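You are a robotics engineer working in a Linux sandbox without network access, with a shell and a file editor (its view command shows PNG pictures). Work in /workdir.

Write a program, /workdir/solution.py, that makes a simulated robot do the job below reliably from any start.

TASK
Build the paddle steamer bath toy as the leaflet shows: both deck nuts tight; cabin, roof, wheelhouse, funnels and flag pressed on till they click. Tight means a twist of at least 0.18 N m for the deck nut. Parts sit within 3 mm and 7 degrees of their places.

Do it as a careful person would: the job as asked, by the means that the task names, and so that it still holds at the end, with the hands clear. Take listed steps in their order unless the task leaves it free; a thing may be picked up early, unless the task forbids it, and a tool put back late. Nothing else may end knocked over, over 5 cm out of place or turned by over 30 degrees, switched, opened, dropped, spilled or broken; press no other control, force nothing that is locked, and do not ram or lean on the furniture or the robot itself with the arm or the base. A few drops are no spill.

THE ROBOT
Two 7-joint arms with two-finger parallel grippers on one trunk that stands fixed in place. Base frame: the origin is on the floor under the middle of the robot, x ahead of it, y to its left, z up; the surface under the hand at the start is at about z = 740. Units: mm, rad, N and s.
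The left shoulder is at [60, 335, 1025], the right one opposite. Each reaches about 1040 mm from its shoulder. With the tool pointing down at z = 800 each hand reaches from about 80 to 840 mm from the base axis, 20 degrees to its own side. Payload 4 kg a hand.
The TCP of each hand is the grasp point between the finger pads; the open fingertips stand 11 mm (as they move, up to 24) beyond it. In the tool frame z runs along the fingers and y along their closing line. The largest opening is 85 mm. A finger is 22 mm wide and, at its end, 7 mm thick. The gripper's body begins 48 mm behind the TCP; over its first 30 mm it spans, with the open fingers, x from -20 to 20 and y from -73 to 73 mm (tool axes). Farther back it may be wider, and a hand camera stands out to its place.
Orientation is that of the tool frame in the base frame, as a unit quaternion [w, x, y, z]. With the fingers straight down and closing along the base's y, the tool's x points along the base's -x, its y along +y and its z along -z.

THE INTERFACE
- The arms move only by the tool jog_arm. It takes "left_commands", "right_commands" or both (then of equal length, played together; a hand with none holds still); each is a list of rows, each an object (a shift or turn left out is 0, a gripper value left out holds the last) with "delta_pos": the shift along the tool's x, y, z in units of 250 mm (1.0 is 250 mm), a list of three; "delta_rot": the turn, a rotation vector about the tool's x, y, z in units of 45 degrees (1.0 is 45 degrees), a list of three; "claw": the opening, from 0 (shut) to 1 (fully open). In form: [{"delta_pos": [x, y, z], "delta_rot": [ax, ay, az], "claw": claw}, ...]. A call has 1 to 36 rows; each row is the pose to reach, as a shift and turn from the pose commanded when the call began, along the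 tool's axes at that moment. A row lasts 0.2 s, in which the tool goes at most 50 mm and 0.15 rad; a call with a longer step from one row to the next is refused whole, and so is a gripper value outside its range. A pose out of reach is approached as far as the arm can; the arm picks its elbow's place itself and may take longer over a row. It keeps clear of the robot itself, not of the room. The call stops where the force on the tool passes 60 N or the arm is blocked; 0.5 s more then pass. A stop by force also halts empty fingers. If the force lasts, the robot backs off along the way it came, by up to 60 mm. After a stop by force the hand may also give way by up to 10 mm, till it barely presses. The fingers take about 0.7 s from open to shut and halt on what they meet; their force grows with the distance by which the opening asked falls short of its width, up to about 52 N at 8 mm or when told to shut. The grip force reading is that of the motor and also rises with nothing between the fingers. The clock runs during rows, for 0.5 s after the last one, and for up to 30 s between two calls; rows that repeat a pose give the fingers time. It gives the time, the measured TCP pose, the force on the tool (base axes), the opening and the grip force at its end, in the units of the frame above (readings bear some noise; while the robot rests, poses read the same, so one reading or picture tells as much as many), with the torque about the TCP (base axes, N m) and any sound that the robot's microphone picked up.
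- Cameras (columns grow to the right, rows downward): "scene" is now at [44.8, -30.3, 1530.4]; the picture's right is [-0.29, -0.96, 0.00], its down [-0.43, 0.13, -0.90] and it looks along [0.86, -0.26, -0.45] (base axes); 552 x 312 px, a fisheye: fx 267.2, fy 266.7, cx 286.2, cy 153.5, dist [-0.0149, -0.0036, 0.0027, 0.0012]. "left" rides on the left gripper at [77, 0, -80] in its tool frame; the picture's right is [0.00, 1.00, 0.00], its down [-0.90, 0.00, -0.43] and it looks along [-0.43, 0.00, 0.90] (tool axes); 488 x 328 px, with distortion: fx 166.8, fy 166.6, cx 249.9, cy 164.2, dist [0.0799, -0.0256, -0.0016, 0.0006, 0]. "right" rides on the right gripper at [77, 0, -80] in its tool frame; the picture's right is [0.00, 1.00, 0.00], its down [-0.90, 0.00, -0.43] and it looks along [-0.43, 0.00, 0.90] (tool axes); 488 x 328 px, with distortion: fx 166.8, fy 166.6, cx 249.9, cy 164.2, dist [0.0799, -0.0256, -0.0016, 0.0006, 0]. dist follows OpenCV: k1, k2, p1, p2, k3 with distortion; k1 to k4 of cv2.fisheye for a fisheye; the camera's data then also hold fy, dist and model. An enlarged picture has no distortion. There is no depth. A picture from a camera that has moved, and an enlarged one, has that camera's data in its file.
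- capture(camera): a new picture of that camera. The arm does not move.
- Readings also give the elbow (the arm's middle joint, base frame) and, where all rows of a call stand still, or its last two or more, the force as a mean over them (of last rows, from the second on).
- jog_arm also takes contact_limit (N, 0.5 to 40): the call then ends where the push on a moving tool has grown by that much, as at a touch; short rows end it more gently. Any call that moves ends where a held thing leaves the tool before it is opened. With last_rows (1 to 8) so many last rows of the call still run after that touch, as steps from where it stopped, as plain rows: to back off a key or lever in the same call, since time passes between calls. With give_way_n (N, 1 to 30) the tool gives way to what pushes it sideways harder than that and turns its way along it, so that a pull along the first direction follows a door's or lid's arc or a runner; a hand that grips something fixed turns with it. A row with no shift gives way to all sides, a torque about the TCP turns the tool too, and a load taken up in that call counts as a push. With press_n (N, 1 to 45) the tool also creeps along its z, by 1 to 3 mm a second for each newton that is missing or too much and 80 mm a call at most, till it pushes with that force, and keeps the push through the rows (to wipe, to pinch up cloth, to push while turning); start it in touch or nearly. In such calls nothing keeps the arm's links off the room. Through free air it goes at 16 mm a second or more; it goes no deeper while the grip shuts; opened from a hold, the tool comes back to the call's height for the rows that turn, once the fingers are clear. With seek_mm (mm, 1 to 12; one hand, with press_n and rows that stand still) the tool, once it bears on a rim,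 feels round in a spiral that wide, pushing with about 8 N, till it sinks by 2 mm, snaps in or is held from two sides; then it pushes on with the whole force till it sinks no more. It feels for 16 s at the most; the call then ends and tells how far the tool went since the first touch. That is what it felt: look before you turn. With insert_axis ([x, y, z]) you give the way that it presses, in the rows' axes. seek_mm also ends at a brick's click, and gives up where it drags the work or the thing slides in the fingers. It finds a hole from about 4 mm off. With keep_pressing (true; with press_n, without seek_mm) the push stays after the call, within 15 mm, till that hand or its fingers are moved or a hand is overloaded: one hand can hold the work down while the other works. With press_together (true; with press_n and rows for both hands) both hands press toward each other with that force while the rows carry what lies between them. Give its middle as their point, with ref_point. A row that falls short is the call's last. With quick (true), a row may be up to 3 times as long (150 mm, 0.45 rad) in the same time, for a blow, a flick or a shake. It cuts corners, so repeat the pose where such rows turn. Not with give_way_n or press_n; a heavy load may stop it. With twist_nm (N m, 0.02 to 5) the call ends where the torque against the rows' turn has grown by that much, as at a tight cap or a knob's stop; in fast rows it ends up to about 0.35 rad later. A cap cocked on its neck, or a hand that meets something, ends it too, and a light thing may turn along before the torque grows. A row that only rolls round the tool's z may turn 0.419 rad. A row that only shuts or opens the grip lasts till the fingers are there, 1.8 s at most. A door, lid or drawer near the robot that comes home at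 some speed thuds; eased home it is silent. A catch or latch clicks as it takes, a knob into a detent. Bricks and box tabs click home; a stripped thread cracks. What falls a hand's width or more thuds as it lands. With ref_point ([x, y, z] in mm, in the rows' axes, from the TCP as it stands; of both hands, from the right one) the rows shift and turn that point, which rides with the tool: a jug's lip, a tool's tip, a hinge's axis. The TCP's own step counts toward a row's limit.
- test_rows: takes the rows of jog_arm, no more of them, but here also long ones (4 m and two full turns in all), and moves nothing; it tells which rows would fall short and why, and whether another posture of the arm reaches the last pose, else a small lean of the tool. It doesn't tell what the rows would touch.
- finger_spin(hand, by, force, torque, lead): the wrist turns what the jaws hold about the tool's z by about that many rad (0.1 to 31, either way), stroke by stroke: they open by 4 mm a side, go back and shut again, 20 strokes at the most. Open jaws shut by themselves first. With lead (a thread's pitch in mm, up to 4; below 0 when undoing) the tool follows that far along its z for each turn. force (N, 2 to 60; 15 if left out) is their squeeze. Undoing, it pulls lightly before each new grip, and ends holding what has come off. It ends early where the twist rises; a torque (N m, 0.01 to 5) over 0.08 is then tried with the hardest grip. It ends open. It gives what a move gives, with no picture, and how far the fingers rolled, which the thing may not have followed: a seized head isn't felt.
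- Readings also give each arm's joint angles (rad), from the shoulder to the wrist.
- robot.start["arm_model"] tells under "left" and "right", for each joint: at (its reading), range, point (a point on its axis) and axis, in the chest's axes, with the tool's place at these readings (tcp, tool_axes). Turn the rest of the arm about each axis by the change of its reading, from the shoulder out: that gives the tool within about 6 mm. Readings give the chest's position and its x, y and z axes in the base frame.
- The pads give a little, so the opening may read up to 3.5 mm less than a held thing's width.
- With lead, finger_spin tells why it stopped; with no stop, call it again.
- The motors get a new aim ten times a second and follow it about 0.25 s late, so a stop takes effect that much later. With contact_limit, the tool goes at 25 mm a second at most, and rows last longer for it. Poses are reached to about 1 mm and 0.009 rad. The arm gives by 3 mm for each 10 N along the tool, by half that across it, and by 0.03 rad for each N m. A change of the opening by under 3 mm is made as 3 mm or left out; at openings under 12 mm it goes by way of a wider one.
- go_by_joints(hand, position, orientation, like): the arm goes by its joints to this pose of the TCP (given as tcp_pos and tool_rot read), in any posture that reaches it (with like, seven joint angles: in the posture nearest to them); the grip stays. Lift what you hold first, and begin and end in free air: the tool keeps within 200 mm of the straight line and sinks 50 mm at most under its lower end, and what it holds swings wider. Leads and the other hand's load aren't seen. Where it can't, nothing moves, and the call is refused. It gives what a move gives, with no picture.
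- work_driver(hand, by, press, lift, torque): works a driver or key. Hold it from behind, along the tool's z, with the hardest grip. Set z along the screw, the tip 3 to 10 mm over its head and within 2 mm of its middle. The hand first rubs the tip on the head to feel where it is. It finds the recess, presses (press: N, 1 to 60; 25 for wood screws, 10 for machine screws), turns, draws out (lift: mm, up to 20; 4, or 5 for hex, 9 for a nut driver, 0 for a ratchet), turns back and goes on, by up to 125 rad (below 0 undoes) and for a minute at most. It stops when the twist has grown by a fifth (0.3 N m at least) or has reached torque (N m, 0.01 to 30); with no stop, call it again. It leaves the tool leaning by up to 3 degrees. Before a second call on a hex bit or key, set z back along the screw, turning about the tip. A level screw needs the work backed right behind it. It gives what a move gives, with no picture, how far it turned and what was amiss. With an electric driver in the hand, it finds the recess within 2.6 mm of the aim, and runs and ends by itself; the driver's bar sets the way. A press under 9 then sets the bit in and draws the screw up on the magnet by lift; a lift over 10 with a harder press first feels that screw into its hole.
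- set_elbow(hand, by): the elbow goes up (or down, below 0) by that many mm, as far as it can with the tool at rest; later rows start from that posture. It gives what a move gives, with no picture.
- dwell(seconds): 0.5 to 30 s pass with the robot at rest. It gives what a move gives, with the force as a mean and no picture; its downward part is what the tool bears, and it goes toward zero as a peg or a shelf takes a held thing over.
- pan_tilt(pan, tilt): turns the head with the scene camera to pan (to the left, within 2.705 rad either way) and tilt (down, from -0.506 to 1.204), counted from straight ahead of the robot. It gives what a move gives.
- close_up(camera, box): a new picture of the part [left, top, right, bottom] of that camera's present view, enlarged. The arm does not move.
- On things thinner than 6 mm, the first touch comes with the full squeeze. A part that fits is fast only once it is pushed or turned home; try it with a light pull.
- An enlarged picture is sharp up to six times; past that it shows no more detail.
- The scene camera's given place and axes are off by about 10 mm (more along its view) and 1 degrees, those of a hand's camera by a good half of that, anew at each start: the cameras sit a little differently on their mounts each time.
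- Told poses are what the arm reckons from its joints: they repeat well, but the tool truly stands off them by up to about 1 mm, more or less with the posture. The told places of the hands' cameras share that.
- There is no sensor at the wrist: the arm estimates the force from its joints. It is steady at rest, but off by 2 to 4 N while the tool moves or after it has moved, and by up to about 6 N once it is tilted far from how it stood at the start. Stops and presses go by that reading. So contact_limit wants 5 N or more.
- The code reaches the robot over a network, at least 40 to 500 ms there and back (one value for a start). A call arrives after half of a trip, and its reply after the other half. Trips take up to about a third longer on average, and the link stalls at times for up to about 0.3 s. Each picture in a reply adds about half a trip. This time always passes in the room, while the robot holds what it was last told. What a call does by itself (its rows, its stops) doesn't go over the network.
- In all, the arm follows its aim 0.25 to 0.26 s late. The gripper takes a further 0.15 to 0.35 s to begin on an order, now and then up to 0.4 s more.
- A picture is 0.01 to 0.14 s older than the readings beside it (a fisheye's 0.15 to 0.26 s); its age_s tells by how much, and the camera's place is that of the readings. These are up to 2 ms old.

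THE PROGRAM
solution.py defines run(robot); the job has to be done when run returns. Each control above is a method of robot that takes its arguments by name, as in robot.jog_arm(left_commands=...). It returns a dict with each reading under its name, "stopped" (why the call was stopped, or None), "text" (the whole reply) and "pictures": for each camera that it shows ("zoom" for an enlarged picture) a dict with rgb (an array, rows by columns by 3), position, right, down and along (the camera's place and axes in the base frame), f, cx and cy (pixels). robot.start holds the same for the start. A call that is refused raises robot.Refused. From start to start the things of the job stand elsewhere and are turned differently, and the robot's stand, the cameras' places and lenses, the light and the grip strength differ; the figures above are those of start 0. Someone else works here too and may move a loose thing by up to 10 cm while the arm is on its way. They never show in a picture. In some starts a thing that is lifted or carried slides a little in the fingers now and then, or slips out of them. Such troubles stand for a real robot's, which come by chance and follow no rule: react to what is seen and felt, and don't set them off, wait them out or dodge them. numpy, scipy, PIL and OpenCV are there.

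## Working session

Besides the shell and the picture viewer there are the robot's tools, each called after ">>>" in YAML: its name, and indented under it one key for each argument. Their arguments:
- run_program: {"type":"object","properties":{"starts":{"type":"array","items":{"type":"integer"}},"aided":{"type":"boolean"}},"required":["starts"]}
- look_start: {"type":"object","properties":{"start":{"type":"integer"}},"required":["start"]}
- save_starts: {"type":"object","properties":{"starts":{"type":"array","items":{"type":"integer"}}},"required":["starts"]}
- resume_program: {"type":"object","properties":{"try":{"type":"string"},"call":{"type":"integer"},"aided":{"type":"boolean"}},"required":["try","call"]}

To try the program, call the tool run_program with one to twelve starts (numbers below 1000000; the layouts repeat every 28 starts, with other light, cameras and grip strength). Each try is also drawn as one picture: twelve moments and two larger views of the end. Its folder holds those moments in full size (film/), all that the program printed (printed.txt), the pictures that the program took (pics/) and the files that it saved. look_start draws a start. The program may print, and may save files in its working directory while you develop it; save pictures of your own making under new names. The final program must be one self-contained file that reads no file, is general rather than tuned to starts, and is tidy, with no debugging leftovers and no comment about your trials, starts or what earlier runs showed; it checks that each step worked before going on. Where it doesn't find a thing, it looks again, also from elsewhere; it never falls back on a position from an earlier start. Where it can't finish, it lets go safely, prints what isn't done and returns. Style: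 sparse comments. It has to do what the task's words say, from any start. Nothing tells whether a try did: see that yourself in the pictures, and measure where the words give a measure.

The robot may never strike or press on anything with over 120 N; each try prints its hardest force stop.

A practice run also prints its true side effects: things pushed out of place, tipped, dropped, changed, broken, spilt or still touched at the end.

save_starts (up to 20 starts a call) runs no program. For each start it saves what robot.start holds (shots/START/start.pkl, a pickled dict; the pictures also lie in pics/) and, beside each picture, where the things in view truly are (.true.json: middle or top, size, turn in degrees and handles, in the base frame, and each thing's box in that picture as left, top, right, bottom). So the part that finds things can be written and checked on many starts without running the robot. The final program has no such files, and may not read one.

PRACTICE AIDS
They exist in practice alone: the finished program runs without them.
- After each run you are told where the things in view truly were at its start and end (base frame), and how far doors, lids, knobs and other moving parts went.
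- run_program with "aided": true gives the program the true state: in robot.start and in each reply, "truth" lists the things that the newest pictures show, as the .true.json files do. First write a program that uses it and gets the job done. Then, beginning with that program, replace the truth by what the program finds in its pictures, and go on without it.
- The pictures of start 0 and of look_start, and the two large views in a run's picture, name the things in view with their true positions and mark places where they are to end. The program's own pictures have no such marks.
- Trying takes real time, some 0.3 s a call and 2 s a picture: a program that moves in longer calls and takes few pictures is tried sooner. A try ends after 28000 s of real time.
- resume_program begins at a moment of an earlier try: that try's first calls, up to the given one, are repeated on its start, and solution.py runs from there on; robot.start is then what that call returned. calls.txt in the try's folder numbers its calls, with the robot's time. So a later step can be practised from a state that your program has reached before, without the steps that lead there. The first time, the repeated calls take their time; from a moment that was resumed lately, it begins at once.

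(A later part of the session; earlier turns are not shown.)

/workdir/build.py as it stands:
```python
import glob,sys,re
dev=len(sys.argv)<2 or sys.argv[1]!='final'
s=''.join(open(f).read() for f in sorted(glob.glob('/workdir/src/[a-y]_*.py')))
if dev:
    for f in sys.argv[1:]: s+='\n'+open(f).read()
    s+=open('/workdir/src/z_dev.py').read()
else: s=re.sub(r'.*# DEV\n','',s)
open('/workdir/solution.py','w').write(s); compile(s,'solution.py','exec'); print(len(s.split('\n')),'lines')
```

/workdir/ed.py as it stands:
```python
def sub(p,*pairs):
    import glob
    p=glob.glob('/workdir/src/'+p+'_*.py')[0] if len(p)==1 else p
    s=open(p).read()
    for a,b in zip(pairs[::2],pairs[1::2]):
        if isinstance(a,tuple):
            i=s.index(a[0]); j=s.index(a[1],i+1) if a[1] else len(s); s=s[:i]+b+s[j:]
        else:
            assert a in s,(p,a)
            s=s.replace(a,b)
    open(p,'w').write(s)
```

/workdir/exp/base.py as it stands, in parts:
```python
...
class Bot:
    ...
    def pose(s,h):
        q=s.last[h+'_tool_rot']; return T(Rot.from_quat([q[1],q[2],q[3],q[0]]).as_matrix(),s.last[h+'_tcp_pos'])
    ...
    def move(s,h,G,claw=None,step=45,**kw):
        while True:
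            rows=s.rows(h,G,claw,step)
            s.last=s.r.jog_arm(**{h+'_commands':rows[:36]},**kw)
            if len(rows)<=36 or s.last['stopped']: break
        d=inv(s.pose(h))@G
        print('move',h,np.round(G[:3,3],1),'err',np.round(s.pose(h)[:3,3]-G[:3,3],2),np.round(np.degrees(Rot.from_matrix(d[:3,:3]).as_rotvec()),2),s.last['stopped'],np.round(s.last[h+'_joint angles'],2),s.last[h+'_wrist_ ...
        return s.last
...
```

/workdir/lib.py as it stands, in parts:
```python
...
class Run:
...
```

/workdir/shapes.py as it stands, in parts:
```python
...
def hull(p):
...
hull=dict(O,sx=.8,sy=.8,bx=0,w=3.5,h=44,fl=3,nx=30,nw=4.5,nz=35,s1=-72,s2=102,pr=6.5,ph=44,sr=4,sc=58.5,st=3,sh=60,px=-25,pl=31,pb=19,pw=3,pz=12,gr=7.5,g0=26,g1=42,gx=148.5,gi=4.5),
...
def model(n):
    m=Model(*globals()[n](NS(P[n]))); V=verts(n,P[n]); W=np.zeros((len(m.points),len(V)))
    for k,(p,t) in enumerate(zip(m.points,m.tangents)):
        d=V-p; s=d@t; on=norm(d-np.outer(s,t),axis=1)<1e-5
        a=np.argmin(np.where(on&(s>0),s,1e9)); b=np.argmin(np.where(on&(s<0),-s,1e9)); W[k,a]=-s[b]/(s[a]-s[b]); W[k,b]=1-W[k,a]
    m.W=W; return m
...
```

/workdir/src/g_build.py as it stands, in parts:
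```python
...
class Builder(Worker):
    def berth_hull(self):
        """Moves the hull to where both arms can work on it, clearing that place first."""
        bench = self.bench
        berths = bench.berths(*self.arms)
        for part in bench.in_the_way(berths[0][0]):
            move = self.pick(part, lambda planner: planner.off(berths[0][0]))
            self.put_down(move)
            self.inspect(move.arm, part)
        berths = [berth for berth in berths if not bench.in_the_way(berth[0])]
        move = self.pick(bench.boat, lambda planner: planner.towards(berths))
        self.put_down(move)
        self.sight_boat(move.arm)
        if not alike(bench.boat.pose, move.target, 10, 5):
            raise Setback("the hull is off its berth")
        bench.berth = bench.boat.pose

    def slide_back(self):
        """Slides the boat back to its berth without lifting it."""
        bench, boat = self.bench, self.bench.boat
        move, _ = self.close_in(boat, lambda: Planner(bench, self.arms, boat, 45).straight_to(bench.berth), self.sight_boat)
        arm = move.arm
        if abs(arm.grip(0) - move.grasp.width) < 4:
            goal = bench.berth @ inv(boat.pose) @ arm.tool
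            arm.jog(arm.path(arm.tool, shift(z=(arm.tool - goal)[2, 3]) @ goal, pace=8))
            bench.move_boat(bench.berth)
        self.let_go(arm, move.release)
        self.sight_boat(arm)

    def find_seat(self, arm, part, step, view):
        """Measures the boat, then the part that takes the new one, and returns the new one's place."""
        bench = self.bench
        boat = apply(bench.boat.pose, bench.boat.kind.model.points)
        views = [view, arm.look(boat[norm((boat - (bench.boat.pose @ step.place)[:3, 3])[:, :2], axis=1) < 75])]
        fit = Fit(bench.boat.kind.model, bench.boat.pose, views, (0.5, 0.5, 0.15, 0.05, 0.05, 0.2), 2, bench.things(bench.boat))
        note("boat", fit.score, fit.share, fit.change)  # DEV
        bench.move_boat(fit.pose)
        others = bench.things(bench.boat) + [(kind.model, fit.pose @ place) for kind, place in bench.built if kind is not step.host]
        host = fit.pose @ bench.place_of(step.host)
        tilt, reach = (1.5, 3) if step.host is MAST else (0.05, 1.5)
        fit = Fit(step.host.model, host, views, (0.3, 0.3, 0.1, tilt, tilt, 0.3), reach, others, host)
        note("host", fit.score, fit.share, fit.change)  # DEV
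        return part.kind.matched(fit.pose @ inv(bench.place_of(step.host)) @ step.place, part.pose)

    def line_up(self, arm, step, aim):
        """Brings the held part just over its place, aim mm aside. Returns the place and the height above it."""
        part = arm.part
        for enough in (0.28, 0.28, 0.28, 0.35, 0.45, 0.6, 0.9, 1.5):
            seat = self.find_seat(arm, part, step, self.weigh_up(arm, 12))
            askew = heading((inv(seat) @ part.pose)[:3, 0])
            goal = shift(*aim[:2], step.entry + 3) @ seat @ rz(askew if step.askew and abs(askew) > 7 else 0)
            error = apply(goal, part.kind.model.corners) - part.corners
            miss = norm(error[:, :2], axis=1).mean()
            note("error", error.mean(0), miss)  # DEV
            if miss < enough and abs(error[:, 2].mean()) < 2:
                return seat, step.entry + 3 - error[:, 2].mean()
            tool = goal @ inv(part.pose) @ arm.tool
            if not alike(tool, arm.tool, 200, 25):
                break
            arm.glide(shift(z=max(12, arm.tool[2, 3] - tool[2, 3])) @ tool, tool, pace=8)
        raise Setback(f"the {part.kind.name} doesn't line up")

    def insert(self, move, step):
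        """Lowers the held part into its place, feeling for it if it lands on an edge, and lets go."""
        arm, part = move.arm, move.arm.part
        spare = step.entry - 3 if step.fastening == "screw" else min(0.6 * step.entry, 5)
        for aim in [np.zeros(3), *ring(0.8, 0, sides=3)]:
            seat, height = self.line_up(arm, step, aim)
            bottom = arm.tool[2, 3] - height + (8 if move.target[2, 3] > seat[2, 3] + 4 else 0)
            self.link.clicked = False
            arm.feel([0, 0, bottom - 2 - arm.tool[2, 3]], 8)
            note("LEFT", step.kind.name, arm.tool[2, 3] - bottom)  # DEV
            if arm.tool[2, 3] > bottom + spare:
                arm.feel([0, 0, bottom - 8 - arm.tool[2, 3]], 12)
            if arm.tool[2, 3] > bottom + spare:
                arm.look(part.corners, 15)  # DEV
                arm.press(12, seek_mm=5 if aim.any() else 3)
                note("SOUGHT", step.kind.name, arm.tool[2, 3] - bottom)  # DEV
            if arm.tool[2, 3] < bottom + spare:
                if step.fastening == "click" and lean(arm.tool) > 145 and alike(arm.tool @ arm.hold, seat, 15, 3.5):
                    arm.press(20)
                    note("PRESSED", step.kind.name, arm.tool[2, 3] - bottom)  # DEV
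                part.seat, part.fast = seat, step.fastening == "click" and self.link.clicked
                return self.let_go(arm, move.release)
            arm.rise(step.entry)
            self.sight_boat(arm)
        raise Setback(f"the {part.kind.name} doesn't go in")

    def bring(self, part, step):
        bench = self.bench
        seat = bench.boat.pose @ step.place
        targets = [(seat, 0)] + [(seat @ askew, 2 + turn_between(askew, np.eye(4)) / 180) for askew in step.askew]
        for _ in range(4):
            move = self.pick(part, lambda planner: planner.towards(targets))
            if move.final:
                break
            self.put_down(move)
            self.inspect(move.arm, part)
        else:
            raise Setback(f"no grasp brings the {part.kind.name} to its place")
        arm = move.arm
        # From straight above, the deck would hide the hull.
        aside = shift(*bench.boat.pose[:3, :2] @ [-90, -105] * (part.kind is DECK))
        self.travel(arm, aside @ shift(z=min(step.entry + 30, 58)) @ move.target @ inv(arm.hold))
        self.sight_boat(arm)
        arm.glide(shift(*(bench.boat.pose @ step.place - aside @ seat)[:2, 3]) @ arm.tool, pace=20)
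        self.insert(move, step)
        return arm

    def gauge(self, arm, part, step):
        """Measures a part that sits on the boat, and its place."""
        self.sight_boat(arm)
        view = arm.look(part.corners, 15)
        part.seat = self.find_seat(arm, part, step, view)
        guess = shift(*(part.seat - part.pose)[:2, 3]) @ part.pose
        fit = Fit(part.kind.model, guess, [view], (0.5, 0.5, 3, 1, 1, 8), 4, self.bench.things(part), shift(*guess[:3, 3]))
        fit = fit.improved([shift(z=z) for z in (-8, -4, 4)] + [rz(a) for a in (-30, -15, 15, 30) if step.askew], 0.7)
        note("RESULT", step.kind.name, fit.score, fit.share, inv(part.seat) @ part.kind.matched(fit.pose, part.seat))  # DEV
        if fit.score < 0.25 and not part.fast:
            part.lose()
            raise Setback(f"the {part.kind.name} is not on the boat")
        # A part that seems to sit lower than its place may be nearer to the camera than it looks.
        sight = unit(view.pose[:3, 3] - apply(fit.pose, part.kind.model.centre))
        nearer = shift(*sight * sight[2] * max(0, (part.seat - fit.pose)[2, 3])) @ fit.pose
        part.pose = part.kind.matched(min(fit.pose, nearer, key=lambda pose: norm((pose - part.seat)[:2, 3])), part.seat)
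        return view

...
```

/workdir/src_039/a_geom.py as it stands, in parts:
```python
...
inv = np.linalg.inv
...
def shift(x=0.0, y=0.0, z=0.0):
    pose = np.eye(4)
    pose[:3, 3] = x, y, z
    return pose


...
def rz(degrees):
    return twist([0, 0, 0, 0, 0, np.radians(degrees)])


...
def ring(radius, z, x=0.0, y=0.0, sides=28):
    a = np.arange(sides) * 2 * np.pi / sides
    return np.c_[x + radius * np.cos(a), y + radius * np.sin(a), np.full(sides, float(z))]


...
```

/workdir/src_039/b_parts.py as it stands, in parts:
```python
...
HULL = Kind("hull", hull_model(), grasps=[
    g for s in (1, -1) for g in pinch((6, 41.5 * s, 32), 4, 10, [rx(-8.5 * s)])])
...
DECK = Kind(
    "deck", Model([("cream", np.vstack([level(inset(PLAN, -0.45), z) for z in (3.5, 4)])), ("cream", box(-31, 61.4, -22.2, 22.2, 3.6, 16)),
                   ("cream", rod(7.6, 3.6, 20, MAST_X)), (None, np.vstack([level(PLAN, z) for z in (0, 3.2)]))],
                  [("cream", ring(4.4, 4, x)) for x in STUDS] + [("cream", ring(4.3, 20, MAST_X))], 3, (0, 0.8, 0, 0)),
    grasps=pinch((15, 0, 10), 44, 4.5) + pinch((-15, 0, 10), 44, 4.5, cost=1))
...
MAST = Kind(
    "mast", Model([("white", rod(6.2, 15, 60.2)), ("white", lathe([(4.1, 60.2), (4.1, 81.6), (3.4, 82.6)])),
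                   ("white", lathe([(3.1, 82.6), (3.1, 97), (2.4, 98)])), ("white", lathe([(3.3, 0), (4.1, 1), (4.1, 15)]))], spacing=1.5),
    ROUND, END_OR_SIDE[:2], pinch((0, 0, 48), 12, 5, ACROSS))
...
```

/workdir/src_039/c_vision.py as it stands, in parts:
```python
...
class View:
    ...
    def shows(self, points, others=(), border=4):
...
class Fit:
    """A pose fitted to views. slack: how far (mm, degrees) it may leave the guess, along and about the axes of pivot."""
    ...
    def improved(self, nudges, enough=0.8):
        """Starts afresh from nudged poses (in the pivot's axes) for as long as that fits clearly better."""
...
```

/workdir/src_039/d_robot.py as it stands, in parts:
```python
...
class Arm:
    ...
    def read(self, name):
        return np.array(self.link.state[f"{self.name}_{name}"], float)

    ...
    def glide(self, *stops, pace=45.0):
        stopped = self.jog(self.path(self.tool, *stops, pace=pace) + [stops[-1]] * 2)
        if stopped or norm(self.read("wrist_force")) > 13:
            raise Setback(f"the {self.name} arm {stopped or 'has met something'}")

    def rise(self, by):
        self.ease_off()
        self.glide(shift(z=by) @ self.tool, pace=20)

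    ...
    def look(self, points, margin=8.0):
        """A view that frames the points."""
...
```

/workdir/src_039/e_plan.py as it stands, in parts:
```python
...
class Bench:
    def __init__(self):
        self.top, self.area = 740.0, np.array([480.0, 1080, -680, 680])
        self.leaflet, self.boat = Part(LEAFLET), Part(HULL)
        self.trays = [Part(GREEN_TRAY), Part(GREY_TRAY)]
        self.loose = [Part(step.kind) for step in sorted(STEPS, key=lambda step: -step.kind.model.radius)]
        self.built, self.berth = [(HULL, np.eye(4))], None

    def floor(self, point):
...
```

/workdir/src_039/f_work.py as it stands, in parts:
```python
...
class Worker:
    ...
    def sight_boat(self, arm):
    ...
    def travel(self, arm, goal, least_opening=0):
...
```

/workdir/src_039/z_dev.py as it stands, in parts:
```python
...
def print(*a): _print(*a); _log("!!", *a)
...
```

View /workdir/pics/m.png

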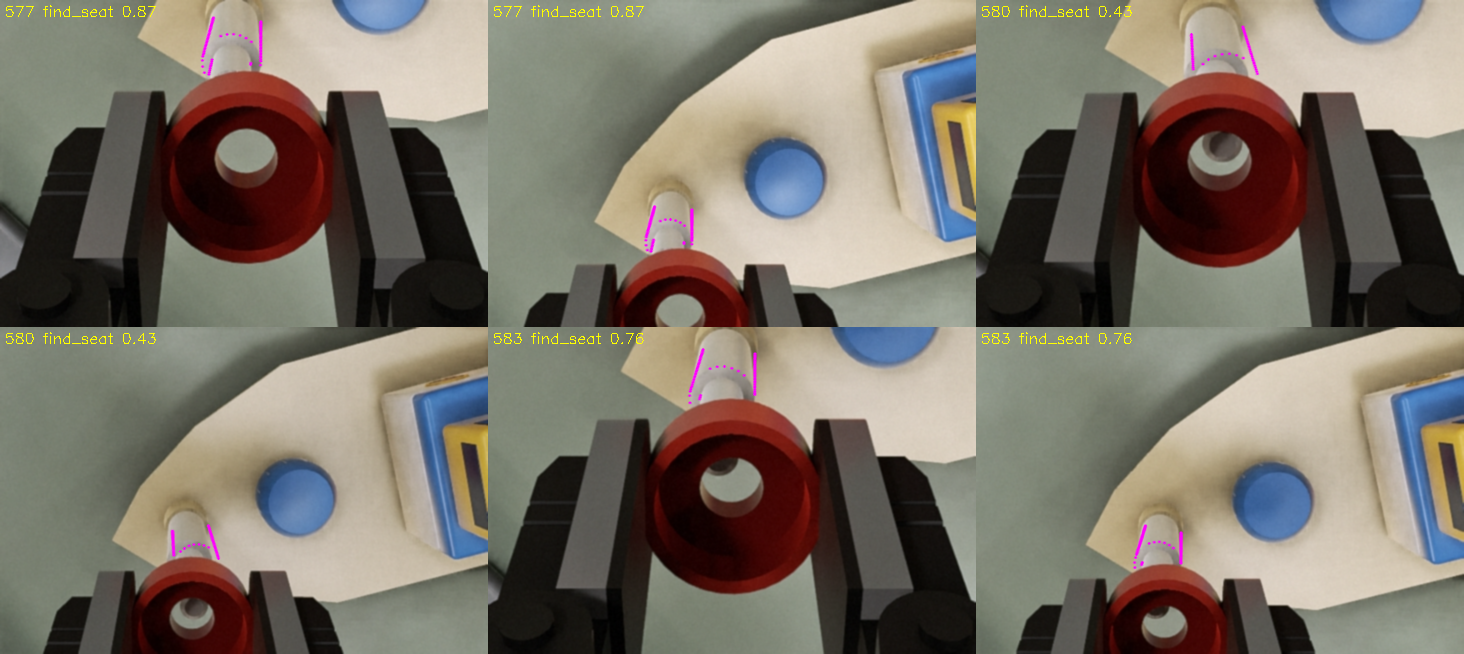

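```bash
cd /workdir && python3 - <<'EOF'
from ed import sub
sub('g', '''        fit = Fit(step.host.model, host, views, (0.3, 0.3, 0.1, tilt, tilt, 0.3), reach, others, host)
''', '''        task = views, (0.3, 0.3, 0.1, tilt, tilt, 0.3), reach, others, host
        fit = Fit(step.host.model, host, *task)
        if step.host is MAST:
            # The mast has play in its socket, and a held part may hide most of it.
            leaning = Fit(MAST.model, host @ bench.mast_lean, *task)
            fit = leaning if leaning.score > fit.score + 0.2 else fit
            if fit.score > 0.75 and fit.share > 0.05:
                bench.mast_lean = inv(host) @ fit.pose
''', '''    def line_up(self, arm, step, aim):''', '''    def come_over(self, arm, step, place):
        """Carries the held part to above a place in the boat's frame, wherever the boat has got to."""
        boat = self.bench.boat
        # From straight above, the deck would hide the hull.
        stop = shift(*boat.pose[:3, :2] @ [-90, -105] * (step.kind is DECK)) @ boat.pose @ place
        self.travel(arm, shift(z=min(step.entry + 30, 58)) @ stop @ inv(arm.hold))
        self.sight_boat(arm)
        arm.glide(shift(*(boat.pose @ place - stop)[:2, 3]) @ arm.tool, pace=20)

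    def line_up(self, arm, step, aim):''',
'''        arm, part = move.arm, move.arm.part
        spare =''', '''        arm, part, place = move.arm, move.arm.part, inv(self.bench.boat.pose) @ move.target
        spare =''', '''            seat, height = self.line_up(arm, step, aim)
''', '''            self.come_over(arm, step, place)
            seat, height = self.line_up(arm, step, aim)
''', '''            arm.rise(step.entry)
            self.sight_boat(arm)
''', '''            arm.rise(step.entry)
''', ('''        arm = move.arm
        # From straight above''', '''    def gauge('''), '''        self.insert(move, step)
        return move.arm

''', '''        bench = self.bench
        seat = bench.boat.pose @ step.place
''', '''        seat = self.bench.boat.pose @ step.place
''', '''        self.sight_boat(arm)
        view = arm.look(part.corners, 15)
''', '''        if part.kind is DECK:
            # The deck comes first, as it decides how much of the hull shows.
            part.pose = Fit(DECK.model, part.pose, [arm.look(part.corners, 15)], (4, 4, 1, 1, 1, 2), 6).pose
        self.sight_boat(arm)
        view = arm.look(part.corners, 15)
''')
sub('e', '''        self.built, self.berth = [(HULL, np.eye(4))], None
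''', '''        self.built, self.berth, self.mast_lean = [(HULL, np.eye(4))], None, np.eye(4)
''')
EOF
python3 build.py; cat > t7.py <<'EOF'
from lib import *
import re
for run in sorted(glob.glob('runs/03[789]_start*')):
    r=Run(run); out=[]; L=open(run+'/log.txt').read().split('\n')
    for i,l in enumerate(L):
        if 'LEFT deck ' in l and 'nut' not in l:
            j=next(k for k in range(i,len(L)) if ' sight ' in L[k]); n=int(L[j].split()[0][1:])
            if not any(' o 8' in x for x in L[i:j]): continue
            f=r.fit(n); v=f['views'][0]
            def sight(others):
                fit=Fit(f['model'],f['guess'],[v],(4,4,.5,.2,.2,2),5,others); return fit.improved([shift(*o) for o in ring(7,0,sides=6)]+[rz(4),rz(-4)],.6)
            k=next(k for k,(m,p) in enumerate(f['others']) if len(m.corners)==len(DECK.model.corners) and abs(m.radius-DECK.model.radius)<1)
            d=Fit(DECK.model,f['others'][k][1],[v],(4,4,1,1,1,2),6); o=list(f['others']); o[k]=(o[k][0],d.pose); s=sight(o)
            out.append('old %.2f/%.2f deck %.2f %s new %.2f/%.2f rel %s'%(f['score'],f['share'],d.score,d.change[:3].round(1),s.score,s.share,(inv(s.pose)@d.pose)[:3,3].round(1)))
    print(run[5:],*out,sep=' | ')
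EOF
python3 t7.py
```

```text
2066 lines
037_start227 | old 0.69/0.14 deck 0.95 [0.2 1.3 0.2] new 0.63/0.15 rel [-1.   0.3 42.1]
037_start307 | old 0.77/0.11 deck 0.95 [ 0.3 -0.7  0.4] new 0.77/0.11 rel [-0.5  0.4 42.7]
037_start311 | old 0.75/0.12 deck 0.94 [-0.1 -0.3  0.3] new 0.78/0.12 rel [-0.2 -0.5 42.7]
037_start312 | old 0.60/0.11 deck 0.94 [-0.4 -0.9  0.2] new 0.60/0.11 rel [ 0.   0.2 42.4]
037_start330 | old 0.81/0.11 deck 0.83 [-0.2  0.6 -0. ] new 0.81/0.11 rel [ 1.2  0.3 42.6]
037_start340 | old 0.67/0.11 deck 0.94 [-0.5 -0.8  0. ] new 0.67/0.11 rel [ 0.7  0.1 42.2]
037_start351 | old 0.78/0.11 deck 0.90 [-0.4 -0.5  0.7] new 0.78/0.11 rel [-0.1  0.3 42.8]
037_start357 | old 0.57/0.14 deck 0.74 [-0.6  0.1  0.5] new 0.58/0.14 rel [-0.4  0.5 42.8]
038_start330 | old 0.75/0.11 deck 0.73 [0.8 0.  0.2] new 0.75/0.11 rel [ 0.6  0.6 42.6]
038_start366 | old 0.70/0.11 deck 0.91 [0.4 0.7 0.4] new 0.70/0.11 rel [-0.   0.7 42.6]
038_start372 | old 0.81/0.15 deck 0.95 [-0.6 -0.6  0.1] new 0.82/0.15 rel [ 0.5 -0.7 41.9]
038_start374 | old 0.77/0.11 deck 0.95 [ 0.3 -0.6  0.6] new 0.77/0.11 rel [ 0.1  0.6 43. ]
038_start377 | old 0.73/0.19 deck 0.77 [1.8 0.4 0.3] new 0.73/0.19 rel [-0.2  0.7 42.8]
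038_start378
038_start380 | old 0.78/0.12 deck 0.89 [1.2 0.4 0.1] new 0.84/0.12 rel [ 0.5 -0.2 42.3]
038_start382 | old 0.69/0.12 deck 0.95 [-1.4  0.8 -0.1] new 0.69/0.12 rel [ 0.9 -0.8 42.5]
039_start364 | old 0.81/0.11 deck 0.92 [-0.3 -0.3  0.1] new 0.81/0.11 rel [ 1.2  0.6 42.3]
039_start365 | old 0.19/0.24 deck 0.85 [0.9 0.9 0. ] new 0.79/0.12 rel [ 0.3  0.3 42.7]
039_start378 | old 0.78/0.20 deck 0.92 [-1.8  1.1  0.3] new 0.89/0.19 rel [-0.6 -0.5 42.4]
039_start383 | old 0.67/0.11 deck 0.89 [-1.8 -0.1  0.1] new 0.67/0.11 rel [ 1.  -0.2 42.5]
039_start384 | old 0.73/0.16 deck 0.96 [-0.4 -0.6  0.2] new 0.76/0.15 rel [-0.8  0.5 42.5]
039_start389 | old 0.65/0.12 deck 0.87 [-0.6  0.3  0.1] new 0.65/0.12 rel [-1.2  0.7 41.7]
```

```bash
cd /workdir && cat build.py && wc -l src/* && ls
```

```text
import glob,sys,re
dev=len(sys.argv)<2 or sys.argv[1]!='final'
s=''.join(open(f).read() for f in sorted(glob.glob('/workdir/src/[a-y]_*.py')))
if dev:
    for f in sys.argv[1:]: s+='\n'+open(f).read()
    s+=open('/workdir/src/z_dev.py').read()
else: s=re.sub(r'.*# DEV\n','',s)
open('/workdir/solution.py','w').write(s); compile(s,'solution.py','exec'); print(len(s.split('\n')),'lines')
   226 src/a_geom.py
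   233 src/b_parts.py
   341 src/c_vision.py
   239 src/d_robot.py
   221 src/e_plan.py
   427 src/f_work.py
   290 src/g_build.py
    88 src/z_dev.py
  2065 total
an1.py
build.py
cal1.pkl
cal1.py
cal2.py
cal3.pkl
cal3.py
cal4.py
dr.py
ed.py
exp
lg.sh
lib.py
mc_a.txt
mc_b.txt
mos.py
one.sh
pf.py
pics
rect.py
rs.py
runs
shape.json
shapes.py
shots
showlog.py
sm.sh
solution.py
src
src_025
src_029
src_030
src_037
src_039
st.py
start0
t1.py
t2.py
t3.py
t4.py
t5.py
t6.py
t7.py
t_area.py
t_col.py
t_crop.py
t_d2.py
t_dbg.py
t_fallen.py
t_hold.py
t_map.py
t_map2.py
t_mc.py
t_mem.py
t_plan.py
t_refit.py
t_survey.py
t_z.py
tab.py
tp.sh
ts.sh
vf.py
zs.py
```

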